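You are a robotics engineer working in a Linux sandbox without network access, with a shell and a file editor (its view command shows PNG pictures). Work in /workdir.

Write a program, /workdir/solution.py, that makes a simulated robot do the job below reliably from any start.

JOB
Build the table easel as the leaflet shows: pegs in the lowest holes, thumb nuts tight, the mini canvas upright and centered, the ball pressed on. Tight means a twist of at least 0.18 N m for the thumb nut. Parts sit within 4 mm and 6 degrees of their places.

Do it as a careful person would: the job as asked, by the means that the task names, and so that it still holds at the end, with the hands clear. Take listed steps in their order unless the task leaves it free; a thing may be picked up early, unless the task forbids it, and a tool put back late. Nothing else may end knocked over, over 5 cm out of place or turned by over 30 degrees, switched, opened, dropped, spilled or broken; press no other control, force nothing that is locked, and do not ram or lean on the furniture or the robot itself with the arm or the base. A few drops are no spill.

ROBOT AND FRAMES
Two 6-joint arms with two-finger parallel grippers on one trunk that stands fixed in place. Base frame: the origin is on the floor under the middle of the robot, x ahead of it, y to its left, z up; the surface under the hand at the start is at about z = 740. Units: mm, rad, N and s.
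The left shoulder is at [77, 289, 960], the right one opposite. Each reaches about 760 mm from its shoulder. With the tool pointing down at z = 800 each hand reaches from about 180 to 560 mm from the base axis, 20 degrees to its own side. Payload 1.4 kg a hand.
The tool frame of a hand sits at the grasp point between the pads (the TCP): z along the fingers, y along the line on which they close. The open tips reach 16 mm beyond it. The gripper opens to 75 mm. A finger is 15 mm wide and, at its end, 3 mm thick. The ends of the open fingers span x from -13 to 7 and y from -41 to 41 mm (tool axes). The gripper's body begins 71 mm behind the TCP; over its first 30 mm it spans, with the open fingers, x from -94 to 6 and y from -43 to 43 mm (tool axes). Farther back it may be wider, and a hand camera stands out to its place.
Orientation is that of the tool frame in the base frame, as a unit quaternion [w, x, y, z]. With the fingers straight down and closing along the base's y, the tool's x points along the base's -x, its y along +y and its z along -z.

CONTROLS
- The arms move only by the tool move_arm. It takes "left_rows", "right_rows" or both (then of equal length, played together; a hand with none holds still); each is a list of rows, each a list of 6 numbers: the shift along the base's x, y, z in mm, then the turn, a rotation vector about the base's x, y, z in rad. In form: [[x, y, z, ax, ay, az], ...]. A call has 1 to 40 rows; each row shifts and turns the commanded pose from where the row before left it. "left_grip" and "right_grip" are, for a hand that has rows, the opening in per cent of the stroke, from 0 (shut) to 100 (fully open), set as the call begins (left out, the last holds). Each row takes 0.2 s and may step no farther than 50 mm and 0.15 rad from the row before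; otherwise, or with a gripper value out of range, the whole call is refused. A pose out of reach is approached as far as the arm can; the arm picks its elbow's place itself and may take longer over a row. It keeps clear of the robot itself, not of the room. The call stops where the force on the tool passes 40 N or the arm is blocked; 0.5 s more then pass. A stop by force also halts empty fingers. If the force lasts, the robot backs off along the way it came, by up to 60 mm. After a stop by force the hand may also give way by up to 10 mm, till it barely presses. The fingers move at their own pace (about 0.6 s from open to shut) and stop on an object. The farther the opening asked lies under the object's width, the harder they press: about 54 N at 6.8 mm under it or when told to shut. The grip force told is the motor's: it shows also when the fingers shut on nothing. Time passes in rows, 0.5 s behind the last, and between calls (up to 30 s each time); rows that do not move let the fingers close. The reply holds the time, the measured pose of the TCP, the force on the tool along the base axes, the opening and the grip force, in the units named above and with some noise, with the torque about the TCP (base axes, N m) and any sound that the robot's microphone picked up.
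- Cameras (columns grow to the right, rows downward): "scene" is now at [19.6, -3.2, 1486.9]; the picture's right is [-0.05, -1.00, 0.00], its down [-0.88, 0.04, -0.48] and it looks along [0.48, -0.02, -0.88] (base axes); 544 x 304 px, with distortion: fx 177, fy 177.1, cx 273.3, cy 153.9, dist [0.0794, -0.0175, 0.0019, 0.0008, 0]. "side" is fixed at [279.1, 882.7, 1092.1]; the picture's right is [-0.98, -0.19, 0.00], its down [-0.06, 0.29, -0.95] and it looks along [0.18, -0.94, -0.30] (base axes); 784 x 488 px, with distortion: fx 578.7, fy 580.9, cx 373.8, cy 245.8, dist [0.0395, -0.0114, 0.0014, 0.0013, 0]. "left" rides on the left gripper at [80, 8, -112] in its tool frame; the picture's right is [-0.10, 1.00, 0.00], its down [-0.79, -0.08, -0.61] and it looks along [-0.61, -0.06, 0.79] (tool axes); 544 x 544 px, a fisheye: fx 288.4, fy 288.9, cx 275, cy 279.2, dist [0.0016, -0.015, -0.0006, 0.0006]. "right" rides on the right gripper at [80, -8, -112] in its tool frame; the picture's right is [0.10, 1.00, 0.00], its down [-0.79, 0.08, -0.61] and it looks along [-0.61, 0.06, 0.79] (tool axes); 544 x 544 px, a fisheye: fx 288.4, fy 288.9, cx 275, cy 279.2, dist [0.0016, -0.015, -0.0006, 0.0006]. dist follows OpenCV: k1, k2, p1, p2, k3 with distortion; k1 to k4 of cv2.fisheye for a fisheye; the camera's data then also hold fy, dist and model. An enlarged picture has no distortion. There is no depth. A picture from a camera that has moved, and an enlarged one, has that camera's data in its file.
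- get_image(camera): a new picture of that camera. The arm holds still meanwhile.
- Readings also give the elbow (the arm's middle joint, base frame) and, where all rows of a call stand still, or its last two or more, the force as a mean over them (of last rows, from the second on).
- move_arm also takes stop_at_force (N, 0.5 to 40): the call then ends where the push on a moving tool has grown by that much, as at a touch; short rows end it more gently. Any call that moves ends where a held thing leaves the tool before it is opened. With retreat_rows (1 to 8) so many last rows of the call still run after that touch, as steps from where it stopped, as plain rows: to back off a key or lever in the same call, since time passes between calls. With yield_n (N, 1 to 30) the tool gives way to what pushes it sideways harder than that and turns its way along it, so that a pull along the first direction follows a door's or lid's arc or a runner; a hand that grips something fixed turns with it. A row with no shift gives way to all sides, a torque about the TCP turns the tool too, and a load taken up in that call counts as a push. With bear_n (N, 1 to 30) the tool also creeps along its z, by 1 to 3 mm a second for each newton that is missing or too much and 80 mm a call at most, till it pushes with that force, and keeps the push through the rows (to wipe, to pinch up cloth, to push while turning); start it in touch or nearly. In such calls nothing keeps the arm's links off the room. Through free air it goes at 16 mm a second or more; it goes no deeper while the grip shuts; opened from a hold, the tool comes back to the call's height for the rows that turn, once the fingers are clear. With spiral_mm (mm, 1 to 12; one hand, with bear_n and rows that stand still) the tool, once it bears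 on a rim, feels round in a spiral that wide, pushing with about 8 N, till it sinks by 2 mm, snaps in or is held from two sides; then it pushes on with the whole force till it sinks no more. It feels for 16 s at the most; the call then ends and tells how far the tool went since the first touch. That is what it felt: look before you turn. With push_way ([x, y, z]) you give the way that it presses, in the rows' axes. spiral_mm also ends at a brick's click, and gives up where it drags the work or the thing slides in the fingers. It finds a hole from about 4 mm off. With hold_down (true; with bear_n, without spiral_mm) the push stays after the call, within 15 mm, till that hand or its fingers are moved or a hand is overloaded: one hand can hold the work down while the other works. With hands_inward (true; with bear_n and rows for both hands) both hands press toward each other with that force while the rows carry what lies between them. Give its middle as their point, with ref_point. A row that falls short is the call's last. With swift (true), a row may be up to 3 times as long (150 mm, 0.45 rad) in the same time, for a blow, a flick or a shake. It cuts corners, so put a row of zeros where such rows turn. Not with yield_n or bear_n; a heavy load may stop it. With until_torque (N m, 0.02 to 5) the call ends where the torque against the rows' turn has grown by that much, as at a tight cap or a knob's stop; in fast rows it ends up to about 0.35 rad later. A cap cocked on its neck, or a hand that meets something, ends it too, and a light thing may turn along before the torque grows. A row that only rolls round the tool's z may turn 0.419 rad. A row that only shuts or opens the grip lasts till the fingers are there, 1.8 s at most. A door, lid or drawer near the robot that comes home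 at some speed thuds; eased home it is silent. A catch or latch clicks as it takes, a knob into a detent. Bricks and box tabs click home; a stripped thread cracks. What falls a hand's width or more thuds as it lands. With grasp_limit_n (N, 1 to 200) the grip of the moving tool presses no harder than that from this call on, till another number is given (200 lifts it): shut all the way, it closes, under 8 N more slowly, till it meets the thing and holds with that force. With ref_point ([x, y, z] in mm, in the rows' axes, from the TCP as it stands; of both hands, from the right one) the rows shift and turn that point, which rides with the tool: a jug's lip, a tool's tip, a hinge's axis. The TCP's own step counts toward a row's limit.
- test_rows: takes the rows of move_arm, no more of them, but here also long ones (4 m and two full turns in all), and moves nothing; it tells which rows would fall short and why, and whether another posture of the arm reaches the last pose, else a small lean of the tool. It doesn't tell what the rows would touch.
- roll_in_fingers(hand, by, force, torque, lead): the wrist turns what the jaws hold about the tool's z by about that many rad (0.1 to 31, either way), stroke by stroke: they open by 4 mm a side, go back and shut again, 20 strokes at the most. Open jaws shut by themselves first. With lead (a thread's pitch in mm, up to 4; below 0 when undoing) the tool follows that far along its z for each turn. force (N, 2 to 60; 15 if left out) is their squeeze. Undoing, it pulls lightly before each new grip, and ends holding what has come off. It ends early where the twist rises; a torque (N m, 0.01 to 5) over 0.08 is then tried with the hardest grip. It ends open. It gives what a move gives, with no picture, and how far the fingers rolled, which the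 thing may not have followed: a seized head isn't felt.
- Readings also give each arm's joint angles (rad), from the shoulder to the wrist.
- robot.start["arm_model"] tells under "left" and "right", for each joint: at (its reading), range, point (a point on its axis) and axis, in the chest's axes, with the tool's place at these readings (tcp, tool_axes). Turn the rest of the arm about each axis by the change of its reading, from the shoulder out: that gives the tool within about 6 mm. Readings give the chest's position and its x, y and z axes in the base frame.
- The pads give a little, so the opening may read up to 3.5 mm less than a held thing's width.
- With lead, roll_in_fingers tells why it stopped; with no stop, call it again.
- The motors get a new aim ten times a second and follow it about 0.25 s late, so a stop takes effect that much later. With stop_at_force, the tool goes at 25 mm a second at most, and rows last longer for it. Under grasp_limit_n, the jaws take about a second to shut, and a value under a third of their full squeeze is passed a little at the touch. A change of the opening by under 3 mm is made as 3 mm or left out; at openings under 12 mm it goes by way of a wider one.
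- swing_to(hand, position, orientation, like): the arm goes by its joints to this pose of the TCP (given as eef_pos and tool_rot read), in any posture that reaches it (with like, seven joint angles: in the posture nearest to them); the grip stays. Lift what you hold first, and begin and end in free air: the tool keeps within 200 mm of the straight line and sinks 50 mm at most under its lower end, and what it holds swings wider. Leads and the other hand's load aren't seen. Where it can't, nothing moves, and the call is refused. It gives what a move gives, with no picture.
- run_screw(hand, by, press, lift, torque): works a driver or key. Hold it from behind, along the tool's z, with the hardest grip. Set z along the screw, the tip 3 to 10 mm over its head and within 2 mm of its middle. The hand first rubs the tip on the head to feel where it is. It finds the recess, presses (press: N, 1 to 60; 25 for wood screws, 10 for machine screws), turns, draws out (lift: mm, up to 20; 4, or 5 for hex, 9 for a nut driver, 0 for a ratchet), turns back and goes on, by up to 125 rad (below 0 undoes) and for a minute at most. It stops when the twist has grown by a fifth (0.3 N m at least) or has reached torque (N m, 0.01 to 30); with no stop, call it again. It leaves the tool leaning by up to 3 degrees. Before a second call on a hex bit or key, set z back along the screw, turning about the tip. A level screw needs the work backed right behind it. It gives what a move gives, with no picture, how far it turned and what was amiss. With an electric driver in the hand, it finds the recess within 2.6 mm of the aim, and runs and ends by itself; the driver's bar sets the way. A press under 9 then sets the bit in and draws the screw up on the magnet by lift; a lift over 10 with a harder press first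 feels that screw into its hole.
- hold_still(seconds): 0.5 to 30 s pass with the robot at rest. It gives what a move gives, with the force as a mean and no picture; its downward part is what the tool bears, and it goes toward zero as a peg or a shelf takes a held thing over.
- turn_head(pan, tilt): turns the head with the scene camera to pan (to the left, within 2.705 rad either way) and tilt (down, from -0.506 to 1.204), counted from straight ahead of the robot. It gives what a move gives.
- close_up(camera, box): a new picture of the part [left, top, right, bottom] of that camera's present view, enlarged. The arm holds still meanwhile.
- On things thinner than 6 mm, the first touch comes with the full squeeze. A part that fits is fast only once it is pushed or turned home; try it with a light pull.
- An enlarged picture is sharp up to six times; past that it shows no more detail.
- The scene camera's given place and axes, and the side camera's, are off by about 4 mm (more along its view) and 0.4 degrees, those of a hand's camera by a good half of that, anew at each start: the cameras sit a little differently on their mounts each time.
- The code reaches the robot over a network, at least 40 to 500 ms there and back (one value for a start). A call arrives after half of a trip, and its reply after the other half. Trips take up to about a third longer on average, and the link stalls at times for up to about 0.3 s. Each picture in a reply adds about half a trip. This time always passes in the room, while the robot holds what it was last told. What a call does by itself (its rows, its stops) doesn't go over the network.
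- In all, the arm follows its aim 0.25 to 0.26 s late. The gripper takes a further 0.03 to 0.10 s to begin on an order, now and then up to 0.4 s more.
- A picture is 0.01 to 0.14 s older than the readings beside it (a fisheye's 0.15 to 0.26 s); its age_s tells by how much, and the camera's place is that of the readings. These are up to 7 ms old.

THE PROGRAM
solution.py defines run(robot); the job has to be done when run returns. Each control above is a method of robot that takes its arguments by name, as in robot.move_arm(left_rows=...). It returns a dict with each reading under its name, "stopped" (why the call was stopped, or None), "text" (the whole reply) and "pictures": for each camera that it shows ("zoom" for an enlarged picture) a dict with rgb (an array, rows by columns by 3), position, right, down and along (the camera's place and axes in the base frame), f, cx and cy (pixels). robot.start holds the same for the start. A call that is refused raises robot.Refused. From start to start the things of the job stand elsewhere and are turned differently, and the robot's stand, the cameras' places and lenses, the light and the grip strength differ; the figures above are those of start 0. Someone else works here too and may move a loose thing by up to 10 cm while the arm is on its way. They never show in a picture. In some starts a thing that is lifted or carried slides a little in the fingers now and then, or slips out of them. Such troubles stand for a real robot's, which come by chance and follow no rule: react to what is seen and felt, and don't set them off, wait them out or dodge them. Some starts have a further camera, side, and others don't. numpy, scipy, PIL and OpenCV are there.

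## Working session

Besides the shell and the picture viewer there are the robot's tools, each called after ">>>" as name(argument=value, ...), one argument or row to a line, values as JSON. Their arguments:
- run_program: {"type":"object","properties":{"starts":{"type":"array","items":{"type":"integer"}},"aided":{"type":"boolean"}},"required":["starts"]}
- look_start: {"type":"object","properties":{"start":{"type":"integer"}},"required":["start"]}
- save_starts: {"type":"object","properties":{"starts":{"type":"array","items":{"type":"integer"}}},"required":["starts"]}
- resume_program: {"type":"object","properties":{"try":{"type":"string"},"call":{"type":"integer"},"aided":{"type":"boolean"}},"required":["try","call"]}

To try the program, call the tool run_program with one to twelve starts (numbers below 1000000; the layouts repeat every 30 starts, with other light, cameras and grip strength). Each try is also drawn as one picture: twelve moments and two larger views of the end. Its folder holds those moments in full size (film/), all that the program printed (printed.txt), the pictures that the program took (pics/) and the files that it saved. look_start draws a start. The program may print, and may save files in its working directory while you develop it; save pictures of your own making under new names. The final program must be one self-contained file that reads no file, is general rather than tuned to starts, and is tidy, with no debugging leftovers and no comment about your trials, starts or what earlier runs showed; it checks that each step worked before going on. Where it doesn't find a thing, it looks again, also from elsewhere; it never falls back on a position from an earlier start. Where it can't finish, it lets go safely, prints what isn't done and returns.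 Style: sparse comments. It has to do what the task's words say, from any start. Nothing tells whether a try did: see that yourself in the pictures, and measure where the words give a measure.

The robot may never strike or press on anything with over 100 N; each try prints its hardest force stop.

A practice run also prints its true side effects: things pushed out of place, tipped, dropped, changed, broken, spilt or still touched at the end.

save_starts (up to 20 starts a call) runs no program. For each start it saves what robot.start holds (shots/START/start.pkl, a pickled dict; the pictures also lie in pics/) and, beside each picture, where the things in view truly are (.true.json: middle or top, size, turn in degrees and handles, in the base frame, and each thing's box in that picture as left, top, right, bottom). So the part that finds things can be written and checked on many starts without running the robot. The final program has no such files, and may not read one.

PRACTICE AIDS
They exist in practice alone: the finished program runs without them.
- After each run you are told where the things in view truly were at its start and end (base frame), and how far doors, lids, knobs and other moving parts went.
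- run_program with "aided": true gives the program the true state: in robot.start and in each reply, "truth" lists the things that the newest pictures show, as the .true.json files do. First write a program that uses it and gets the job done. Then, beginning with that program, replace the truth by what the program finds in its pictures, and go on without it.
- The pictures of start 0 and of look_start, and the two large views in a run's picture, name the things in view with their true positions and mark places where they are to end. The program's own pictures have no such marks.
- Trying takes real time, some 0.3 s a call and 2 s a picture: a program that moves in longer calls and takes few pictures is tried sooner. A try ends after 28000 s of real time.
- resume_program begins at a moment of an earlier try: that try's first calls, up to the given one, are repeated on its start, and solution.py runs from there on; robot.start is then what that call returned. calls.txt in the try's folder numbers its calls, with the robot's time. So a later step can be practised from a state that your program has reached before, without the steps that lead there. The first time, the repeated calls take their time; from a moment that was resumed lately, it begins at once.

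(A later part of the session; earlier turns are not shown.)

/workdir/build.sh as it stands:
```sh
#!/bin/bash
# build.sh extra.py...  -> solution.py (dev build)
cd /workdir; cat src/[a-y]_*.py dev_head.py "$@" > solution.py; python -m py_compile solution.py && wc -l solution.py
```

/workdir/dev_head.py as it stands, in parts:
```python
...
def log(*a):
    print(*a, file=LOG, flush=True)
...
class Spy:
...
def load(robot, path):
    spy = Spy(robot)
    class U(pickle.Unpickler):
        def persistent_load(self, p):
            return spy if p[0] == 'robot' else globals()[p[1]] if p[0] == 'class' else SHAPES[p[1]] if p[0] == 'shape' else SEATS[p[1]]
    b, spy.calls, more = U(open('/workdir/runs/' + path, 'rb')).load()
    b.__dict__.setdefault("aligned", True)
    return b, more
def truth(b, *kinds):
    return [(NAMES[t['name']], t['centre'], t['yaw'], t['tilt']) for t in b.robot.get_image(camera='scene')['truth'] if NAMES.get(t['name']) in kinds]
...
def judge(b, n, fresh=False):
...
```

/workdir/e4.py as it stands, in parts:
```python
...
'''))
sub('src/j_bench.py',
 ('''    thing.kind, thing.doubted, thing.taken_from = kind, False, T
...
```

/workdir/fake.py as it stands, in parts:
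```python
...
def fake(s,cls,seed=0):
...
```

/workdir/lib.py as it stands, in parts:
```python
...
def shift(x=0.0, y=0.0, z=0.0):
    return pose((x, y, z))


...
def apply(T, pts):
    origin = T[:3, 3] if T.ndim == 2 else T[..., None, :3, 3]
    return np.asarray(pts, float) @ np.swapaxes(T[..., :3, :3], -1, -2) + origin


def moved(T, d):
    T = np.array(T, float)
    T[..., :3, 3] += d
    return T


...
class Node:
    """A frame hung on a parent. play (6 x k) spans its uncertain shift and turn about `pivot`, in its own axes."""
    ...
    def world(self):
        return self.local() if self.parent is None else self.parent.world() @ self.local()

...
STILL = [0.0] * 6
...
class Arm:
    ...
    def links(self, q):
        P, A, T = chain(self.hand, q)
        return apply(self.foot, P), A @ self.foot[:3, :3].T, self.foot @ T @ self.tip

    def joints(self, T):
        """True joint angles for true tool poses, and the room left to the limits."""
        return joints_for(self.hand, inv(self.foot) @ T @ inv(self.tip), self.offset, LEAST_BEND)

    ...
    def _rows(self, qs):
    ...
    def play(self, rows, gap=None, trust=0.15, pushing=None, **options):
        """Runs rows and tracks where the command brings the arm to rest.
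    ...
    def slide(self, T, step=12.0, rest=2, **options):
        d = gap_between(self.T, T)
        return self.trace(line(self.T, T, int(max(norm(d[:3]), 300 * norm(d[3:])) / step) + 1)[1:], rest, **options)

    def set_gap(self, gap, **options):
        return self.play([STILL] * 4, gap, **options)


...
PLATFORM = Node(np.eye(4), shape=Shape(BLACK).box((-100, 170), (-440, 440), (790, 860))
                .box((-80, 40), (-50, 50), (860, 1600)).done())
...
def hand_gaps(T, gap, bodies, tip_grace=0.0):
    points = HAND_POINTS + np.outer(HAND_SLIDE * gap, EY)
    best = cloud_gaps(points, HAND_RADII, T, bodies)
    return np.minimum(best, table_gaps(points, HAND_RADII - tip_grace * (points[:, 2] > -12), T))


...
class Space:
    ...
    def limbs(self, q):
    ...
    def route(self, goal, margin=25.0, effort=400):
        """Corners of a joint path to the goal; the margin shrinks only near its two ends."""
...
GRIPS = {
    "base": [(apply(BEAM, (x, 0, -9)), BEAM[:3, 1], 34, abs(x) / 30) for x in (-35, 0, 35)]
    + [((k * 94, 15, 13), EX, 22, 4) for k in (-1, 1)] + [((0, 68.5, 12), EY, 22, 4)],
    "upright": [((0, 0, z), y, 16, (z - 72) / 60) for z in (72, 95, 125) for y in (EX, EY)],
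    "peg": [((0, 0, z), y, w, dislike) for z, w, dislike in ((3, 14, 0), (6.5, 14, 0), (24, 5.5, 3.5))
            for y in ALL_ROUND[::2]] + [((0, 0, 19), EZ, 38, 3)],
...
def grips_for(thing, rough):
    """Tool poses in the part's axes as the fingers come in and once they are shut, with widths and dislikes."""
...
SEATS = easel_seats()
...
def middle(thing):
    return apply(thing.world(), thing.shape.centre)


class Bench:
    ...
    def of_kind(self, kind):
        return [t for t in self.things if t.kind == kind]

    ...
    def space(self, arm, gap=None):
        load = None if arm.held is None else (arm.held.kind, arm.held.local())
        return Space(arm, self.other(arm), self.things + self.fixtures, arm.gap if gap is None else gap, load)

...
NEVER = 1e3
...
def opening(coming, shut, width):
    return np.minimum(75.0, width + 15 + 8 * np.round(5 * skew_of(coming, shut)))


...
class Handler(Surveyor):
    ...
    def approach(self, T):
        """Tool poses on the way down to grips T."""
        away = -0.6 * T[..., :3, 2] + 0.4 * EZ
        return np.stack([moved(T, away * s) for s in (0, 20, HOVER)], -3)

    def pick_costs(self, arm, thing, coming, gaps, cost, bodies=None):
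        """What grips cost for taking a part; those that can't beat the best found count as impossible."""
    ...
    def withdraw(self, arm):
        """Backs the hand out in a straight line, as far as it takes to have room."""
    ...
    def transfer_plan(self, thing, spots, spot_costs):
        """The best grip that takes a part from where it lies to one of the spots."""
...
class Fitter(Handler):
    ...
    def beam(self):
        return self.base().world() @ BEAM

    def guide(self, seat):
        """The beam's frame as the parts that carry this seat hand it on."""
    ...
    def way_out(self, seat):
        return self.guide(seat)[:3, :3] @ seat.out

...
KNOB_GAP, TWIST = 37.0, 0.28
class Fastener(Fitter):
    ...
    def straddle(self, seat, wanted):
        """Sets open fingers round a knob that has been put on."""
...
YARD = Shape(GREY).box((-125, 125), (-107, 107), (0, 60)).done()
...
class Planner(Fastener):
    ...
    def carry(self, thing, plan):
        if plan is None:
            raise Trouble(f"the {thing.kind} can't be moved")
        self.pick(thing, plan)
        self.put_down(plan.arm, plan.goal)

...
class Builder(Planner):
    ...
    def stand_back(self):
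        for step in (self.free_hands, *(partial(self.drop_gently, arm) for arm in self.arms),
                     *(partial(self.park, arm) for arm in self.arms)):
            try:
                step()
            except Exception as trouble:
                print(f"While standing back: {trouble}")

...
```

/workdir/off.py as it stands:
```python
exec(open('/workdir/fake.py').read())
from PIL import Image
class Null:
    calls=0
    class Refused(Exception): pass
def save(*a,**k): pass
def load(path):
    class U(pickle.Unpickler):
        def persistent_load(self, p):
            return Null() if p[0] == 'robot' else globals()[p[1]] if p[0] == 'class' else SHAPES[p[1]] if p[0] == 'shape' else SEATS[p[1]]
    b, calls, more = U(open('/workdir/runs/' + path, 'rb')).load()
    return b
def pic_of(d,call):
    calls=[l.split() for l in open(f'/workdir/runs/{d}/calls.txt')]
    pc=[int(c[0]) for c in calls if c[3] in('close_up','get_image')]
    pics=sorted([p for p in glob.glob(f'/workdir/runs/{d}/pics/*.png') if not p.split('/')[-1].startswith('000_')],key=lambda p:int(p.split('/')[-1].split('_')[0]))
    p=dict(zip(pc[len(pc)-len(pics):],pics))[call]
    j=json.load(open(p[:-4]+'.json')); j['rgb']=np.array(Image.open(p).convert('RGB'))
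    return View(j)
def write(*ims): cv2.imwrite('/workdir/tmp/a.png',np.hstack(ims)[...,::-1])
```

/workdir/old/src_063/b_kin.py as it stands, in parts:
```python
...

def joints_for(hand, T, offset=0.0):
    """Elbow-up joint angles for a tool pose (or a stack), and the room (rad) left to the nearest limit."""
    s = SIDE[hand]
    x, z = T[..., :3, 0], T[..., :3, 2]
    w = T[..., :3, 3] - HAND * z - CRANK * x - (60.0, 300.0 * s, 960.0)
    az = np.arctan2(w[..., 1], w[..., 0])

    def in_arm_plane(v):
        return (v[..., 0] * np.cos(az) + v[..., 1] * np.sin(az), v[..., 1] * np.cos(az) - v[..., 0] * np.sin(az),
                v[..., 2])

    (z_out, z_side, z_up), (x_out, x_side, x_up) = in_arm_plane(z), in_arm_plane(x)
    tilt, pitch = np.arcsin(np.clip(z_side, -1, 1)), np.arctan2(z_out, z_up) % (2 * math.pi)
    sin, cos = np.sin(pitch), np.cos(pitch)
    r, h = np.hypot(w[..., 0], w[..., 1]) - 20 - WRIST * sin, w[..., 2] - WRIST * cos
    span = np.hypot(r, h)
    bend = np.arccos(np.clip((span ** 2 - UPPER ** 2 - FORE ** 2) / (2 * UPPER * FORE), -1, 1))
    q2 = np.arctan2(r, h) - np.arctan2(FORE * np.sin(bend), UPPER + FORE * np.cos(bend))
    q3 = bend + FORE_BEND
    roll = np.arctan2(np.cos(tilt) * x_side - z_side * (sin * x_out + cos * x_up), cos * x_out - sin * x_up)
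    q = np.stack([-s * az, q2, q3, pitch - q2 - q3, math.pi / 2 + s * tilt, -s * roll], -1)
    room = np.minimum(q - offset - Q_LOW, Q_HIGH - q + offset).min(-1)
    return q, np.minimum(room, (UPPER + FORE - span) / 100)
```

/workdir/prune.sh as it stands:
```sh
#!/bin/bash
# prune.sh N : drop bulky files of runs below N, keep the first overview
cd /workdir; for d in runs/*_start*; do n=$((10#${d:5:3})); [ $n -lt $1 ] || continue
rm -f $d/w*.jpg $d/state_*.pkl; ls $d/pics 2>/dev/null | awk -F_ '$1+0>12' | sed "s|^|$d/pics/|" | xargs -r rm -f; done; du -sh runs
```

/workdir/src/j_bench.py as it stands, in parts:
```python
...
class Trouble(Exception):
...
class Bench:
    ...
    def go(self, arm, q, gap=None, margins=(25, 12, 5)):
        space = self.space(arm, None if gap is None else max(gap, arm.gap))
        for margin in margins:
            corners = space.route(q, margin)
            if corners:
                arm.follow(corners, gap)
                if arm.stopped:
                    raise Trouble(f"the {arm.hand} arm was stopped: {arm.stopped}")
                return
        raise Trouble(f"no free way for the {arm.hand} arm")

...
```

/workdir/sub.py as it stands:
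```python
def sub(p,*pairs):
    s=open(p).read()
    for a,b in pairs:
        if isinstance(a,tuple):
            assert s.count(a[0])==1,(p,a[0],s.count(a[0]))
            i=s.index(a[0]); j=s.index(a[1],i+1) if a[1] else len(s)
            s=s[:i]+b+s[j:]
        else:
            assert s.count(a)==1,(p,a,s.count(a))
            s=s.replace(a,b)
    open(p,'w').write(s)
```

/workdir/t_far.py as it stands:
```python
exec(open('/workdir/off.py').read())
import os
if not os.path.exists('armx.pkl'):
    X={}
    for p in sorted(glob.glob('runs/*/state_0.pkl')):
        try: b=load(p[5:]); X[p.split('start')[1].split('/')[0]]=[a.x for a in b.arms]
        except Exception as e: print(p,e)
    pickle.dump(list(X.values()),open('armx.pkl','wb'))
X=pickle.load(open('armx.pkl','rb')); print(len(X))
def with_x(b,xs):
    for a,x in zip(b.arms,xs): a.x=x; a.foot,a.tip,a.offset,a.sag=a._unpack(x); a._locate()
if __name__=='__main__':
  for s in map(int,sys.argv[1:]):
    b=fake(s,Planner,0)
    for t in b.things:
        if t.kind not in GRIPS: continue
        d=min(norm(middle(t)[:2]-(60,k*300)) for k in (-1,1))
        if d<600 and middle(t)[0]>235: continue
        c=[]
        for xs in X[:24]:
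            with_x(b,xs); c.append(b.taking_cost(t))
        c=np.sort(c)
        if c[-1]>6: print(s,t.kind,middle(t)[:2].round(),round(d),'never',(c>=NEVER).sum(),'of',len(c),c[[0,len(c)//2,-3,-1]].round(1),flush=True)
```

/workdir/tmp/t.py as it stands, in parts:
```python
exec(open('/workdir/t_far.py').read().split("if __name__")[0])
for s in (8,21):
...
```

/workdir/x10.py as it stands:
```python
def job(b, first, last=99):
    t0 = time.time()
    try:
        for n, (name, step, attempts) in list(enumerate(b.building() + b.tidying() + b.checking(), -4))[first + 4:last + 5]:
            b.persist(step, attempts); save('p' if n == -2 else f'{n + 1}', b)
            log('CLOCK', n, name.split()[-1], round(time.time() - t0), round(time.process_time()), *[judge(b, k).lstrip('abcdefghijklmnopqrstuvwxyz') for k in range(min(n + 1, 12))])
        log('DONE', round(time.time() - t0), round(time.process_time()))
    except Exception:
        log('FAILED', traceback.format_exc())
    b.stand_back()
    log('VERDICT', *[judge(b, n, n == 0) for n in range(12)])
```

```bash
cd /workdir; cat > t_can2.py <<'E'
exec(open('/workdir/t_far.py').read().split("if __name__")[0])
if sys.argv[1]=='old': exec(open('/workdir/old/src_063/b_kin.py').read().replace('offset=0.0)','offset=0.0, l=0)'))
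for s in range(30):
    b=fake(s,Planner,0); t=b.of_kind('canvas')[0]; c=[]; r=[]
    for xs in X[:12]:
        with_x(b,xs)
        coming,shut,width,dis=grips_for(t,True)
        k=np.array([b.pick_costs(a,t,coming,opening(coming,shut,width),dis) for a in b.arms]); a,i=np.unravel_index(k.argmin(),k.shape)
        c.append(k.min()); r.append(b.arms[a].joints(t.world()@coming[i])[1] if k.min()<NEVER else 9)
    c=np.sort(c)
    if c[-1]>6: print(s,middle(t)[:2].round(),'never',(c>=NEVER).sum(),c[[0,6,-3,-1]].round(1),round(min(r),2),flush=True)
E
(python t_can2.py old > tmp/s1.txt 2>&1 &  python t_can2.py new > tmp/s2.txt 2>&1; wait); paste tmp/s1.txt tmp/s2.txt
```

```text
27	27
1 [738. 366.] never 0 [ 8.   9.2  9.5 10.4] 0.17	1 [738. 366.] never 0 [ 8.   9.4  9.5 10.8] 0.15
2 [721. 381.] never 0 [8.  8.3 9.4 9.6] 0.16	2 [721. 381.] never 0 [8.  8.4 9.4 9.6] 0.14
5 [611. 493.] never 0 [4.8 4.8 5.1 6.4] 0.22	5 [611. 493.] never 0 [4.8 4.8 5.3 6.4] 0.24
13 [709. 358.] never 0 [6.4 7.2 8.  8.4] 0.16	6 [614. 456.] never 0 [4.8 4.8 4.8 6.4] 0.26
16 [685. 443.] never 0 [6.4 6.8 8.  8. ] 0.15	13 [709. 358.] never 0 [6.4 7.3 8.  8.5] 0.15
23 [687. 392.] never 0 [5.1 5.8 6.7 7.2] 0.16	16 [685. 443.] never 0 [6.4 7.1 8.  8. ] 0.14
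24 [711. 424.] never 0 [5.6 6.4 7.3 8.5] 0.13	23 [687. 392.] never 0 [5.1 5.9 6.8 7.3] 0.21
27 [733. 329.] never 0 [6.1 7.5 8.5 9. ] 0.17	24 [711. 424.] never 0 [5.6 6.9 7.4 8.5] 0.15
28 [696. 527.] never 0 [ 8.   9.4  9.4 10.4] 0.13	27 [733. 329.] never 0 [6.4 7.6 8.6 9.1] 0.16
	28 [696. 527.] never 0 [ 8.   9.4  9.4 11.1] 0.12
```

```bash
cd /workdir; grep -A4 "^DRAG" runs/0[4-6]*/log.txt | grep -e DRAG -e dragged | cut -c6-170; cat src/j_survey.py | sed -n 95,268p
```

```text
059_start1/log.txt:DRAG clamp left [710.21  54.17 778.7 ] [ 0.64 -0.24 -0.73] [-15.   -25.98   0.  ]
059_start1/log.txt-dragged None [-2.56  1.28 -1.21]
059_start1/log.txt:DRAG clamp left [691.91  31.43 776.18] [ 0.82 -0.04 -0.57] [ 7.76 28.98  0.  ]
059_start1/log.txt-dragged None [ 4.63 -2.82 -2.36]
059_start1/log.txt:DRAG clamp left [689.05  33.15 777.28] [ 0.77 -0.04 -0.64] [ 7.76 28.98  0.  ]
059_start1/log.txt-dragged None [ 2.5  -1.72 -2.27]
059_start1/log.txt:DRAG clamp left [694.51  39.68 780.11] [ 0.42 -0.39 -0.82] [19.41 72.44  0.  ]
059_start1/log.txt:DRAG clamp left [689.04  34.06 777.28] [ 0.77 -0.04 -0.64] [ 7.76 28.98  0.  ]
059_start1/log.txt-dragged None [-0.41  0.51 -1.51]
059_start22/log.txt:DRAG ball left [723.9   86.37 773.28] [ 0.73 -0.24 -0.64] [-64.95  37.5    0.  ]
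059_start22/log.txt-dragged None [ 2.5  -1.33 -1.89]
059_start22/log.txt:DRAG nut right [693.23 -62.67 765.26] [ 0.52  0.44 -0.73] [-72.44 -19.41   0.  ]
059_start22/log.txt-dragged None [ 3.38  1.58 -2.02]
059_start22/log.txt:DRAG nut right [695.34 -60.19 765.26] [ 0.52  0.44 -0.73] [-72.44 -19.41   0.  ]
059_start22/log.txt-dragged None [ 1.2   0.61 -2.16]
059_start22/log.txt:DRAG nut right [696.15 -57.77 765.26] [ 0.52  0.44 -0.73] [-72.44 -19.41   0.  ]
059_start22/log.txt-dragged None [-0.03 -0.43 -0.99]
059_start22/log.txt:DRAG nut right [694.48 -52.33 763.84] [ 0.72  0.27 -0.64] [-72.44 -19.41   0.  ]
059_start22/log.txt-dragged None [ 3.22  0.97 -1.92]
059_start24/log.txt:DRAG ledge left [720.69 146.59 771.66] [ 0.66 -0.15 -0.73] [-53.03  53.03   0.  ]
059_start24/log.txt-dragged None [ 1.91  0.06 -2.35]
059_start24/log.txt:DRAG peg right [ 699.88 -105.31  765.73] [ 0.65  0.2  -0.73] [-22.54  44.63   0.  ]
059_start24/log.txt-dragged None [ 4.78  2.42 -2.01]
059_start24/log.txt:DRAG peg right [669.24 -72.3  765.73] [ 0.64  0.24 -0.73] [  8.39 -28.8   -0.  ]
059_start24/log.txt-dragged None [ 1.16  0.65 -1.95]
059_start24/log.txt:DRAG nut left [631.16   0.36 766.66] [ 0.51 -0.27 -0.82] [-53.03 -53.03   0.  ]
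059_start24/log.txt-dragged None [ 0.57 -0.28 -1.59]
059_start24/log.txt:DRAG peg right [671.65 -99.3  767.14] [ 0.54  0.18 -0.82] [  1.47 -29.96  -0.  ]
059_start24/log.txt-dragged None [ 2.5   0.98 -1.65]
059_start28/log.txt:DRAG peg right [705.38 -34.88 765.73] [ 0.49  0.47 -0.73] [-74.77   5.82   0.  ]
059_start28/log.txt-dragged None [ 1.19  0.34 -2.01]
059_start28/log.txt:DRAG peg right [667.59 -47.93 765.73] [ 0.62  0.27 -0.73] [29.91  2.37 -0.  ]
059_start28/log.txt-dragged None [ 4.04  1.28 -1.68]
059_start28/log.txt:DRAG peg right [662.4  -44.85 767.14] [ 0.52  0.23 -0.82] [-73.91  12.73   0.  ]
059_start28/log.txt-dragged None [ 1.79  1.47 -1.52]
059_start28/log.txt:DRAG peg right [ 677.72 -172.82  767.14] [ 0.56  0.12 -0.82] [-52.15  53.9    0.  ]
059_start28/log.txt-dragged None [ 1.11  0.27 -1.36]
059_start28/log.txt:DRAG peg right [ 649.36 -163.11  767.14] [ 0.47  0.32 -0.82] [-16.34  25.16   0.  ]
059_start28/log.txt-dragged None [ 1.67  0.87 -2.03]
060_start31/log.txt:DRAG ball right [ 736.44 -214.81  751.5 ] [ 3.54 -0.21 23.2 ] [ 0.68 -0.05 -0.73] [-72.44  19.41   0.  ] 53.355041493452624
060_start31/log.txt:DRAG ball right [ 751.76 -138.38  751.5 ] [ 1.35  0.04 20.67] [ 0.82  0.03 -0.57] [-72.44 -19.41   0.  ] 56.49549597235451
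060_start31/log.txt-dragged None [ 3.65  0.65 -2.2 ]
060_start31/log.txt:DRAG ball right [ 685.65 -156.99  751.5 ] [ 5.13  1.24 24.6 ] [ 0.56  0.13 -0.82] [-72.44 -19.41   0.  ] 47.9494390513449
060_start31/log.txt-dragged None [ 0.9   0.42 -2.31]
060_start52/log.txt:DRAG nut right [697.25 -58.25 747.  ] [ 7.94  1.29 16.84] [ 0.76  0.11 -0.64] [-48.3  -12.94   0.  ] 56.34314881562693
060_start52/log.txt-dragged None [ 2.62  0.8  -1.7 ]
060_start52/log.txt:DRAG ball left [717.61  84.57 751.5 ] [ 2.19 -0.19 21.78] [ 0.76 -0.09 -0.64] [-72.44  19.41   0.  ] 53.04800501297991
060_start52/log.txt-dragged None [ 0.81 -0.9  -2.49]
060_start52/log.txt:DRAG nut right [648.55 -72.13 747.  ] [ 9.28  1.5  18.26] [ 0.67  0.11 -0.73] [-50.   0.   0.] 51.916257877600856
060_start52/log.txt-dragged None [ 0.07 -0.07 -1.83]
060_start52/log.txt:DRAG ball left [650.62 102.21 751.5 ] [ 5.02 -1.56 24.6 ] [ 0.54 -0.19 -0.82] [-72.44  19.41   0.  ] 45.371293504759976
060_start52/log.txt-dragged None [ 0.84 -0.34 -2.05]
060_start52/log.txt:DRAG nut right [602.65 -72.33 747.  ] [ 9.24  6.15 19.66] [ 0.47  0.32 -0.82] [-37.5  -64.95   0.  ] 50.29858728206103
060_start52/log.txt-dragged None [ 2.86  1.26 -1.59]
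060_start54/log.txt:DRAG ledge left [722.91 137.26 750.  ] [22.68 -8.21 19.14] [ 0.8  -0.19 -0.57] [-48.3   12.94   0.  ] 55.8631741312063
060_start54/log.txt-dragged None [ 4.04 -0.74 -2.3 ]
060_start54/log.txt:DRAG peg right [ 699.38 -105.3   747.04] [  8.21 -10.62  18.69] [ 0.68  0.05 -0.73] [-23.4   44.18   0.  ] 61.757614522988995
060_start54/log.txt-dragged None [ 5.24  1.85 -1.09]
060_start54/log.txt:DRAG nut right [640.38 -15.8  747.  ] [ 7.33  5.89 18.26] [ 0.53  0.43 -0.73] [-53.03 -53.03   0.  ] 49.49131696622367
060_start54/log.txt-dragged None [ 2.43  1.35 -1.47]
060_start54/log.txt:DRAG peg right [664.48 -77.94 747.04] [13.05 -6.93 18.69] [ 0.68  0.09 -0.73] [-59.06  46.23   0.  ] 55.60089552684113
060_start54/log.txt-dragged None [-0.36 -0.43 -1.05]
060_start54/log.txt:DRAG ledge left [683.23 147.81 750.  ] [ 22.85 -14.51  19.14] [ 0.64 -0.51 -0.57] [-19.41  72.44   0.  ] 54.96213434792676
060_start54/log.txt-dragged None [ 3.66  0.26 -2.07]
060_start58/log.txt:DRAG peg right [707.18 -48.27 747.04] [15.42  0.01 18.69] [ 0.67  0.13 -0.73] [-74.78   5.69   0.  ] 54.17315335328946
060_start58/log.txt-dragged None [ 0.15 -0.49 -1.87]
060_start58/log.txt:DRAG peg left [640.99 -38.64 747.04] [14.8  -6.72 18.69] [ 0.51 -0.45 -0.73] [-28.1   10.51   0.  ] 53.486857824685885
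060_start58/log.txt-dragged None [ 3.64 -2.38 -2.15]
060_start58/log.txt:DRAG peg right [ 681.12 -180.23  747.04] [12.84 -9.61 18.69] [ 0.66 -0.15 -0.73] [-51.96  54.08   0.  ] 50.966567587650154
060_start58/log.txt-dragged None [ 0.57 -0.25 -1.79]
060_start58/log.txt:DRAG peg left [614.8  -29.79 747.04] [16.33 -4.92 20.09] [ 0.5  -0.29 -0.82] [-48.65  11.53   0.  ] 51.795640420654955
060_start58/log.txt-dragged None [ 1.32 -0.59 -1.8 ]
060_start58/log.txt:DRAG nut right [624.68 -83.75 747.  ] [10.21  4.46 19.66] [ 0.53  0.23 -0.82] [-64.95 -37.5    0.  ] 43.70339100418905
060_start58/log.txt-dragged None [ 0.17  0.02 -1.99]
061_start114/log.txt:DRAG ledge left [724.76 149.31 750.  ] [ 23.63 -11.04  20.25] [ 0.69 -0.33 -0.64] [-72.44  19.41   0.  ] 53.23086906717491
061_start114/log.txt-dragged None [ 1.82 -0.61 -1.99]
061_start114/log.txt:DRAG ledge left [668.53 163.33 750.  ] [25.64 -6.54 23.07] [ 0.57 -0.01 -0.82] [-75.   0.   0.] 46.63811510785046
061_start114/log.txt-dragged None [ 0.78  0.13 -1.62]
061_start84/log.txt:DRAG ledge left [720.94 154.36 750.  ] [ 23.78 -10.72  20.25] [ 0.7  -0.32 -0.64] [-72.44  19.41   0.  ] 53.105489627261406
061_start84/log.txt-dragged None [ 0.97 -0.61 -2.13]
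061_start84/log.txt:DRAG ledge left [663.68 167.98 750.  ] [24.05 -6.02 21.66] [ 0.68 -0.01 -0.73] [-75.   0.   0.] 46.87747460969608
061_start84/log.txt-dragged None [ 2.33 -0.79 -2.16]
062_start114/log.txt:DRAG ledge left [724.87 149.5  750.  ] [ 23.64 -11.03  20.25] [ 0.69 -0.33 -0.64] [-72.44  19.41   0.  ] 53.26716863774708
062_start114/log.txt-dragged None [ 2.63 -1.13 -1.91]
062_start114/log.txt:DRAG ledge left [670.24 163.06 750.  ] [25.47 -6.83 23.07] [ 0.57 -0.01 -0.82] [-75.   0.   0.] 46.815923432282446
062_start114/log.txt-dragged None [ 3.43 -0.94 -1.49]
062_start118/log.txt:DRAG peg right [704.81 -34.12 747.04] [13.42  4.43 17.27] [ 0.75  0.15 -0.64] [-47.67 -15.08   0.  ] 57.05195678506276
062_start118/log.txt-dragged None [ 4.2   1.78 -2.02]
062_start144/log.txt:DRAG ledge left [725.19 158.48 750.  ] [22.95 -5.49 20.25] [ 0.77 -0.01 -0.64] [-72.44  19.41   0.  ] 53.243774208935584
062_start144/log.txt-dragged None [ 3.78 -0.57 -1.96]
        log("base stayed", there, d / MM_DEG)
        if not there or norm(d[:2]) + 100 * abs(d[5]) > 4:
            raise Trouble("the base has been moved")
        base.put(T)
        self.head.loosen([5, 5, 6, 0.6, 0.6, 0.6])
        for reach in (16, 5):
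            fit = Fit(self.overview_views, self.things, [], reach, 2)
        log("head", self.head.play @ self.head.x / MM_DEG, [round(fit.quality(t), 2) for t in self.things])
        for node in fit.nodes:
            fit.keep(node)
        self.head.loosen()
        self.aligned = True

    def confirm(self, plot, group):
        """Checks that a thing, with what hangs on it, is where it was thought to be or hidden from view."""
        thing = group[0]
        if np.mean([plot.share(t, plot.unknown) for t in group]) > 0.6:
            return not thing.doubted
        for t in group[1:]:
            t.loosen()
        thing.put(thing.local(), play=lying_play(thing.local(), 4, 400 / thing.shape.radius))
        for reach in (10, 4):
            fit = Fit(plot.views, group, self.things + self.hands(), reach, 2)
        tinted = plot.share(thing, plot.tinted[thing.shape.tint] | plot.tinted[BLACK] | plot.unknown)
        log("confirm", thing.kind, round(fit.quality(thing), 2), round(tinted, 2))
        mottled = len(group) > 1 or thing.kind == "canvas"
        good = fit.quality(thing) > (0.8 if thing.doubted else 0.62) and (tinted > 0.6 or mottled)
        thing.put(thing.local() if good else thing.T, play=lying_play(thing.T, 3, 1))
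        return good

    def survey(self):
        """Looks over the table again and finds what has moved."""
        plot = self.overview()
        self.mask_room(plot)
        lying = [t for t in self.things if t.parent is None]
        if all(t in lying for t in self.of_kind("canvas")) and self.find_stand(plot):
            lying = [t for t in lying if t in self.things]
        for thing in sorted(lying, key=lambda t: -t.shape.radius):
            group = [thing] + [t for t in self.things if t.parent is thing]
            if not self.confirm(plot, group):
                if len(group) > 1 or thing.kind == "holder":
                    self.relocate(plot, group)
                else:
                    self.things.remove(thing)
                    continue
            thing.doubted = False
            for t in group:
                plot.cover(t)
        self.find_missing(plot)
        self.search()

    def relocate(self, plot, group):
        hulls = [apply(inv(group[0].world()) @ t.world(), hull) for t in group for hull in t.shape.hulls]
        patch = np.any([plot.tinted[t.shape.tint] for t in group], 0) | plot.tinted[BLUE] * (len(group) > 10)
        found = plot.matches(hulls, shift(z=TABLE), patch)
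        if found and found[0][0] > 0.5:
            group[0].put(found[0][1])
            self.confirm(plot, group)

    def search(self):
        """Looks with the hands into the places that the head can't see."""
        xs, ys = np.meshgrid(np.arange(self.edge - 30, 800, 22), np.arange(self.ends[0] + 10, self.ends[1], 22))
        ground = np.c_[xs.ravel(), ys.ravel(), np.full(xs.size, TABLE + 7)]
        bodies = self.things + self.fixtures + [PLATFORM]
        for body in self.fixtures + [PLATFORM]:
            ground = ground[body.shape.distance(apply(inv(body.world()), ground)) > 0]
        need = np.where(in_view(self.head.world(), ground, bodies + self.hands(), 0), 0.02, 1.0)
        for _ in range(8):
            if not set(self.missing()) - {"block"}:
                return
            options = []
            for arm in self.arms:
                aims = ground[self.rng.choice(len(ground), 12, p=need / need.sum())]
                q = np.vstack([self.viewpoints(arm, aim, 120, 260, 420, 1.5)[:6] for aim in aims])
                for qi in q[self.space(arm).gaps(q) > 35] if len(q) else []:
                    C = arm.links(qi)[2] @ arm.lens.T
                    seen = in_view(C, ground, bodies + [Node(C @ inv(arm.lens.T), shape=arm.fingers.shape)], 0.7)
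                    seen &= norm(ground - C[:3, 3], axis=1) < 480
                    options.append((need @ seen, arm, qi, seen))
            _, arm, q, seen = max(options, key=lambda o: o[0])
            self.go(arm, q)
            view = arm.snap()
            arm.tool.loosen()
            plot = Plot([view])
            self.mask_room(plot, 40)
            for thing in self.things:
                plot.cover(thing, 4)
            self.find_missing(plot)
            need[seen] *= 0.05
            self.park(arm)

    def new_side(self, thing, sides):
        """Takes a hand's camera to where it sees a thing from as far as may be from the sides so far, and adds that."""
        centre, others, options = middle(thing), [t for t in self.things if t is not thing] + [PLATFORM], []
        for arm in self.arms:
            self.park(arm)
        for arm in self.arms:
            q = self.viewpoints(arm, centre, 1500, 150, 230, 1.2)[:200]
            for qi in q[self.space(arm).gaps(q) > 25] if len(q) else []:
                T = arm.links(qi)[2]
                screens = others + [Node(T, shape=arm.fingers.shape)]
                if in_view(T @ arm.lens.T, centre + 12 * OCTAHEDRON, screens, 0.7).all():
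                    side = unit((T @ arm.lens.T)[:3, 3] - centre)
                    options.append((norm(side - sides, axis=1).min(), arm, qi, side))
        if not options:
            raise Trouble(f"no camera gets a view of the {thing.kind}")
        _, arm, q, side = max(options, key=lambda o: o[0])
        self.go(arm, q)
        sides.append(side)
        return arm

    def examine(self, thing):
        """Looks from several sides at a small part that has fallen, till it is plain how it has come to rest."""
        if thing.kind == "ball":
            return self.find_bore(thing)
        sides, evidence = [-EZ], 0
        rivals = [turn(EZ, a * DEG) @ T for T in resting(thing.kind) for a in range(0, 360, 30)]
        while len(sides) < 6:
            arm, centre = self.new_side(thing, sides), middle(thing)
            view, tallies, poses = arm.snap(centre + (thing.shape.radius + 25) * OCTAHEDRON), [], []
            for T in rivals:
                arm.loosen()
                thing.put(moved(T, centre * (1, 1, 0)), play=lying_play(T, 5, 12))
                self.fit([view], [thing], 14, 2)
                fit = self.fit([view], [thing], 4, 2)
                tallies.append(fit.tally(thing) + fit.tally(thing, 26))
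                poses.append(thing.world())
            found, expected = np.transpose(tallies)
            score = (2 * found - expected) / (found.max() + 8)
            evidence = evidence + score
            best = poses[evidence.argmax()]
            others = [e for e, T in zip(evidence, poses) if not alike(thing.kind, T, best)]
            log("examine", thing.kind, sides[-1], evidence.argmax(), score.reshape(-1, 12).max(1), evidence.max() - max(others))
            thing.put(best, play=lying_play(best, 3, 3))
            if score.max() < 0.3:
                thing.doubted = True
                raise Trouble(f"the {thing.kind} isn't where it was")
            if len(sides) > 2 and evidence.max() > max(others) + 0.15:
                break
        thing.fallen = False

    def find_bore(self, ball):
        """Looks round a fallen ball for the dark spot of its hole; where none shows, the ball stands on it."""
        sides, darkest, R = [-EZ], 0.08, AS_IS
        turns = Rotation.random(6000, self.rng).as_matrix()
        ring = np.array([rot(EZ * a) @ EX for a in np.arange(12) * math.pi / 6])
        while len(sides) < 8 and darkest < 0.5:
            arm = self.new_side(ball, sides)
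            view, C = arm.snap(middle(ball) + 38 * OCTAHEDRON), arm.lens.world()
            red, green, blue = cv2.GaussianBlur(view.smooth, (5, 5), 0).transpose(2, 0, 1)
            labels = ndimage.label(ndimage.binary_fill_holes((red > 1.6 * green + 6) & (green < 1.5 * blue + 10)))[0]
            areas = np.bincount(labels.ravel())[1:]
            if areas.max(initial=0) < 300:
                ball.doubted = True
                raise Trouble("the ball isn't where it was")
            patch = labels == 1 + areas.argmax()
            ray = unit(C[:3, :3] @ view.rays(np.argwhere(patch)[:, ::-1]).mean(0))
            centre, facing = C[:3, 3] + ray * (TABLE + 12.5 - C[2, 3]) / ray[2], turns[turns[:, :, 2] @ ray > 0.3]
            circles = [apply(inv(C), centre + (r * ring - 10 * EZ) @ facing.transpose(0, 2, 1)) for r in (2.5, 5.8)]
            hole, face = (ndimage.map_coordinates(red * patch, view.pixels(c).T[::-1], order=1) + 5 for c in circles)
            contrast = np.log(np.sort(face, 0)[2] / hole.mean(0))
            log("examine ball", sides[-1], round(contrast.max(), 2), facing[contrast.argmax()][:, 2], centre)
            if contrast.max() > darkest:
                darkest, R = contrast.max(), pose(R=facing[contrast.argmax()])
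            T = on_table("ball", R)
            T = moved(T, (centre - apply(T, 10 * EZ)) * (1, 1, 0))
            ball.put(T, play=lying_play(T, 3, 3))
        ball.fallen = False


def in_view(C, points, bodies, cone):
    own = apply(inv(C), points)
    depth = norm(own, axis=1)
    return (first_hit(bodies, C, own / depth[:, None])[0] > depth - 2) & (own[:, 2] > cone * depth)
```

```bash
cd /workdir; grep "SAVED p" runs/063_start158/log.txt runs/062_start141/log.txt runs/063_start118/log.txt; cat > x19.py <<'E'
def run(robot):
    b, more = load(robot, '063_start158/state_p.pkl')
    for rep in range(1):
        t = min(b.of_kind('peg'), key=lambda t: middle(t)[0])
        b.site = shift(350, 0, 740); b.reserved = [Node(b.site, shape=YARD)]
        GRIPS['peg'] = [g for g in GRIPS['peg'] if g[2] == 14]
        spots, crowding = b.spots(t)
        best = np.argsort(crowding)[:60]
        plan = b.transfer_plan(t, spots[best], crowding[best])
        log('PLAN', plan.cost, plan.width, (t.world() @ plan.coming)[:3])
        b.carry(t, plan)
        log(truth(b, 'peg'))
E
./build.sh x10.py x19.py
```

```text
runs/063_start158/log.txt:SAVED p call 56
runs/062_start141/log.txt:SAVED p call 55
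runs/063_start118/log.txt:SAVED p call 54
3065 solution.py
```

>>> resume_program(
  try="063_start158",
  call=56,
  aided=true,
)

```text
start 158: the program crashed; ended at 185 s after 1 calls; force stops 0; side effects: none; picture: runs/064_start158/film.png
truly, at the start (base frame, mm): easel base middle [336.0, 140.0, 764.0], turned -171.0 degrees; easel upright middle [284.0, 445.0, 748.0], turned -1.0 degrees; ledge peg middle [188.0, 57.0, 747.0], turned 15.0 degrees; easel upright middle [360.0, 410.0, 748.0], turned -24.0 degrees; ledge peg middle [397.0, -271.0, 747.0], turned -88.0 degrees; canvas ledge middle [347.0, -32.0, 750.0], turned 173.0 degrees; cross rail middle [285.0, -159.0, 748.0], turned -6.0 degrees; easel mast middle [236.0, 414.0, 746.0], turned -4.0 degrees; mini canvas middle [582.0, 366.0, 821.0], turned -84.0 degrees; canvas clamp middle [517.0, -300.0, 753.0], turned 179.0 degrees; thumb nut middle [581.0, -156.0, 747.0], turned 120.0 degrees; thumb nut middle [315.0, -395.0, 747.0], turned 10.0 degrees; mast ball middle [516.0, 10.0, 751.0], turned 67.0 degrees; peg holder middle [260.0, -250.0, 755.0], turned -90.0 degrees; canvas holder middle [583.0, 366.0, 755.0], turned -84.0 degrees; leaflet middle [735.0, -76.0, 873.0], turned -94.0 degrees
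truly, at the end (base frame, mm): easel base middle [336.0, 140.0, 764.0], turned -171.0 degrees; easel upright middle [284.0, 445.0, 748.0], turned -1.0 degrees; ledge peg middle [188.0, 57.0, 747.0], turned 15.0 degrees; easel upright middle [360.0, 410.0, 748.0], turned -24.0 degrees; ledge peg middle [397.0, -271.0, 747.0], turned -88.0 degrees; canvas ledge middle [347.0, -32.0, 750.0], turned 173.0 degrees; cross rail middle [285.0, -159.0, 748.0], turned -6.0 degrees; easel mast middle [236.0, 414.0, 746.0], turned -4.0 degrees; mini canvas middle [582.0, 366.0, 821.0], turned -84.0 degrees; canvas clamp middle [517.0, -300.0, 753.0], turned 179.0 degrees; thumb nut middle [581.0, -156.0, 747.0], turned 120.0 degrees; thumb nut middle [315.0, -395.0, 747.0], turned 10.0 degrees; mast ball middle [516.0, 10.0, 751.0], turned 67.0 degrees; peg holder middle [260.0, -250.0, 755.0], turned -90.0 degrees; wine charm box middle [280.0, -690.0, 753.0], turned -82.0 degrees; brush box middle [390.0, -730.0, 751.0], turned -92.0 degrees
Traceback (most recent call last):
  File "solution.py", line 3064, in run
    b.carry(t, plan)
    ~~~~~~~^^^^^^^^^
  File "solution.py", line 2660, in carry
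    self.pick(thing, plan)
    ~~~~~~~~~^^^^^^^^^^^^^
  File "solution.py", line 1864, in pick
    self.go(arm, arm.joints(self.approach(thing.world() @ plan.coming)[-1])[0], plan.gap)
    ~~~~~~~^^^^^^^^^^^^^^^^^^^^^^^^^^^^^^^^^^^^^^^^^^^^^^^^^^^^^^^^^^^^^^^^^^^^^^^^^^^^^^
  File "solution.py", line 1347, in go
    raise Trouble(f"the {arm.hand} arm was stopped: {arm.stopped}")
<run_path>.Trouble: the left arm was stopped: out of reach
```

```bash
cd /workdir; cat runs/064_start158/log.txt | cut -c1-400; sed -n 54,60p runs/063_start158/calls.txt; cat runs/064_start158/calls.txt | tail -3; cat > tmp/t.py <<'E'
exec(open('/workdir/off.py').read())
b=load('063_start158/state_p.pkl')
for a in b.arms: print(a.q,a.q_read,a.offset)
E
python tmp/t.py
```

```text
PLAN 9.800697173917758 14 [[ -0.27   0.88  -0.39 197.69]
 [  0.96   0.25  -0.11  39.51]
 [  0.    -0.41  -0.91 761.9 ]]
   # 57 move_arm left hand out of reach, approached as far as the arm can: row 25 (row 25: the arm would meet the robot's body; short by 5.0 mm and 0.017 rad)
54 172.4 s move_arm
55 172.7 s get_image
56 179.1 s move_arm
57 197.8 s move_arm
58 198.0 s get_image
59 200.1 s move_arm
60 200.4 s get_image
55 172.7 s get_image
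56 179.1 s move_arm
57 185.1 s move_arm
[-0.71  0.03  1.49  1.44  1.55 -0.01] [-0.7   0.01  1.49  1.4   1.57  0.  ] [-0.    0.02  0.    0.04 -0.02 -0.01]
[-0.7   0.01  1.5   1.37  1.57 -0.02] [-0.7  -0.    1.5   1.39  1.57 -0.  ] [ 0.    0.01 -0.01 -0.02 -0.01 -0.01]
```

```bash
cd /workdir; cat > tmp/t.py <<'E'
exec(open('/workdir/off.py').read())
b=load('063_start158/state_p.pkl'); a=b.arms[0]
t = min(b.of_kind('peg'), key=lambda t: middle(t)[0])
b.site = shift(350, 0, 740); b.reserved = [Node(b.site, shape=YARD)]
GRIPS['peg'] = [g for g in GRIPS['peg'] if g[2] == 14]
spots, crowding = b.spots(t); best = np.argsort(crowding)[:60]
plan = b.transfer_plan(t, spots[best], crowding[best])
q=a.joints(b.approach(t.world()@plan.coming)[-1])[0]
sp=b.space(a,75); corners=sp.route(q,25); print(corners)
qs,last=[],a.q
for q in corners:
    n = int(np.abs(q - last).max() / 0.07) + 2; ease = np.linspace(0, 1, n + 1)[1:]
    qs += [last + (q - last) * (0.5 * t + 0.5 * t * t * (3 - 2 * t)) for t in ease] + [q]; last=q
qs=np.array(qs); T=a.links(qs)[2]
print(len(a._rows(qs)),len(qs))
for i in range(len(qs)): print(i+1,qs[i],T[i,:3,3].round(),hand_gaps(T[i:i+1],24,[PLATFORM]).round(1),sp.limbs(qs[i:i+1]).round(1))
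E
python tmp/t.py | tail -14; grep -h "meet the robot" runs/*/log.txt | cut -c1-220 | tail; grep -l "meet the robot" runs/*/log.txt
```

```text
13 [ 0.14  0.32  1.7   1.14  1.35 -0.23] [367. 228. 929.] [45.] [79.7]
14 [ 0.22  0.34  1.72  1.11  1.33 -0.25] [361. 202. 916.] [45.] [84.3]
15 [ 0.3   0.37  1.73  1.08  1.31 -0.27] [351. 177. 904.] [45.] [89.]
16 [ 0.38  0.4   1.75  1.06  1.29 -0.29] [340. 154. 891.] [45.] [93.6]
17 [ 0.46  0.42  1.77  1.03  1.27 -0.31] [327. 133. 879.] [45.] [97.6]
18 [ 0.53  0.45  1.79  1.    1.26 -0.32] [312. 114. 868.] [45.] [99.2]
19 [ 0.6   0.47  1.81  0.98  1.24 -0.34] [296.  97. 857.] [45.] [100.8]
20 [ 0.66  0.49  1.82  0.95  1.22 -0.36] [280.  82. 847.] [45.] [102.2]
21 [ 0.73  0.51  1.84  0.93  1.21 -0.38] [263.  70. 837.] [45.] [95.6]
22 [ 0.78  0.53  1.85  0.91  1.2  -0.39] [248.  61. 829.] [45.] [86.5]
23 [ 0.83  0.55  1.86  0.9   1.18 -0.4 ] [233.  53. 821.] [43.4] [78.7]
24 [ 0.87  0.57  1.87  0.88  1.17 -0.41] [220.  47. 815.] [30.4] [75.7]
25 [ 0.91  0.58  1.88  0.87  1.16 -0.42] [209.  43. 809.] [19.2] [73.]
26 [ 0.91  0.58  1.88  0.87  1.16 -0.42] [209.  43. 809.] [19.2] [73.]
   # 57 move_arm left hand out of reach, approached as far as the arm can: row 25 (row 25: the arm would meet the robot's body; short by 5.0 mm and 0.017 rad)
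runs/064_start158/log.txt
```

```bash
cd /workdir; python - <<'E'
from sub import sub
sub('src/j_bench.py',('''                if arm.stopped:
                    raise Trouble(f"the {arm.hand} arm was stopped''','''                if arm.stopped and (arm.stopped != "out of reach" or np.abs(arm.q - q).max() > 0.05):
                    raise Trouble(f"the {arm.hand} arm was stopped'''))
E
./build.sh x10.py x19.py
```

```text
3065 solution.py
```

>>> resume_program(
  try="063_start158",
  call=56,
  aided=true,
)

```text
start 158: the program ran to its end; ended at 213 s after 17 calls; force stops 0; side effects: none; picture: runs/065_start158/film.png
truly, at the start (base frame, mm): easel base middle [336.0, 140.0, 764.0], turned -171.0 degrees; easel upright middle [284.0, 445.0, 748.0], turned -1.0 degrees; ledge peg middle [188.0, 57.0, 747.0], turned 15.0 degrees; easel upright middle [360.0, 410.0, 748.0], turned -24.0 degrees; ledge peg middle [397.0, -271.0, 747.0], turned -88.0 degrees; canvas ledge middle [347.0, -32.0, 750.0], turned 173.0 degrees; cross rail middle [285.0, -159.0, 748.0], turned -6.0 degrees; easel mast middle [236.0, 414.0, 746.0], turned -4.0 degrees; mini canvas middle [582.0, 366.0, 821.0], turned -84.0 degrees; canvas clamp middle [517.0, -300.0, 753.0], turned 179.0 degrees; thumb nut middle [581.0, -156.0, 747.0], turned 120.0 degrees; thumb nut middle [315.0, -395.0, 747.0], turned 10.0 degrees; mast ball middle [516.0, 10.0, 751.0], turned 67.0 degrees; peg holder middle [260.0, -250.0, 755.0], turned -90.0 degrees; canvas holder middle [583.0, 366.0, 755.0], turned -84.0 degrees; leaflet middle [735.0, -76.0, 873.0], turned -94.0 degrees
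truly, at the end (base frame, mm): easel base middle [336.0, 140.0, 764.0], turned -171.0 degrees; easel upright middle [284.0, 445.0, 748.0], turned -1.0 degrees; ledge peg middle [299.0, 271.0, 747.0], turned -178.0 degrees; easel upright middle [360.0, 410.0, 748.0], turned -24.0 degrees; ledge peg middle [397.0, -271.0, 747.0], turned -88.0 degrees; canvas ledge middle [347.0, -32.0, 750.0], turned 173.0 degrees; cross rail middle [285.0, -159.0, 748.0], turned -6.0 degrees; easel mast middle [236.0, 414.0, 746.0], turned -4.0 degrees; mini canvas middle [582.0, 366.0, 821.0], turned -84.0 degrees; canvas clamp middle [517.0, -300.0, 753.0], turned 179.0 degrees; thumb nut middle [581.0, -156.0, 747.0], turned 120.0 degrees; thumb nut middle [315.0, -395.0, 747.0], turned 10.0 degrees; mast ball middle [516.0, 10.0, 751.0], turned 67.0 degrees; canvas holder middle [583.0, 366.0, 755.0], turned -84.0 degrees; wine charm box middle [280.0, -690.0, 753.0], turned -82.0 degrees; peg holder middle [260.0, -250.0, 755.0], turned -90.0 degrees
```

```bash
cd /workdir; cat runs/065_start158/log.txt | cut -c1-300
```

```text
PLAN 9.800697173917758 14 [[ -0.27   0.88  -0.39 197.69]
 [  0.96   0.25  -0.11  39.51]
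 [  0.    -0.41  -0.91 761.9 ]]
   # 57 move_arm left hand out of reach, approached as far as the arm can: row 25 (row 25: the arm would meet the robot's body; short by 5.0 mm and 0.017 rad)
look peg 0.92 [1.39 0.67 1.37] [-1.86  0.    0.6   0.    0.96 -0.  ] [-0.04  0.3   0.46 -0.02  0.01 -0.  ]
look peg 0.93 [1.42] [-0.1   0.    0.25  0.    0.09 -0.  ] [-0.12 -0.02 -0.16  0.   -0.02  0.01]
at grip [-0.21  0.84  0.04  0.03 -0.04 -0.09] None [0.55 0.56 1.28]
shut 12.5 14 [-0.08  0.8   0.76]
hold peg 0.92 [ 0.13  0.08 -1.99  1.39 -0.1  -0.08] 12.5
hold peg 0.93 [ 0.12  0.05 -0.05  0.13  0.03 -0.13] 12.5
put None [-1.49 -0.69  0.72] [-0.25  1.03 -0.73 -0.11  0.09  0.11]
[('peg', [299.0, 271.0, 747.0], -178.0, 90), ('peg', [397.0, -271.0, 747.0], -88.0, 90)]
```

```bash
cd /workdir; cat > x20.py <<'E'
def lean_trial(b, name, moves, limit=6):
    seat = SEATS[11]
    arm, grip, _ = b.straddle(seat, 1)
    way, back = b.way_out(seat), b.beam()[:3, 1]
    lean = apply(b.guide(seat), seat.lead) - apply(b.beam(), seat.lead)
    upright = moved(arm.T, (lean @ way) * way - lean)
    at = []
    arm.play([STILL] * 8, 0, grasp_limit_n=limit)
    for forward in moves:
        arm.slide(moved(upright, -forward * back), 2, trust=0)
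        at.append(round(float((arm.T - upright)[:3, 3] @ back), 1))
    arm.set_gap(KNOB_GAP, grasp_limit_n=200)
    b.withdraw(arm)
    first = judge(b, 11, True); b0 = b.robot.known['easel base'][0]['centre']
    b.robot.hold_still(seconds=25)
    log('TRIAL', name, 'saw', round(float(lean @ back), 1), 'at', at, 'closing', round(abs(float(arm.T[:3, 1] @ back)), 1), first, judge(b, 11, True), judge(b, 10), judge(b, 9), judge(b, 5), judge(b, 2), b0)
def run(robot):
    b = Builder(Spy(robot))
    job(b, -4)
    if SEATS[11] not in b.fastened: return
    try:
        for name, moves in (('B', (15, 7)), ('C', (15,)), ('D', (22, 11)), ('E', (10,)), ('A', (15, 1))):
            lean_trial(b, 'R', (-12, -4))
            lean_trial(b, name, moves)
    except Exception:
        log('FAILED', traceback.format_exc())
    b.stand_back()
E
./build.sh x10.py x20.py; cp -r src old/src_066; ./prune.sh 060 2>&1 | tail -1
```

```text
3080 solution.py
23G	runs
```

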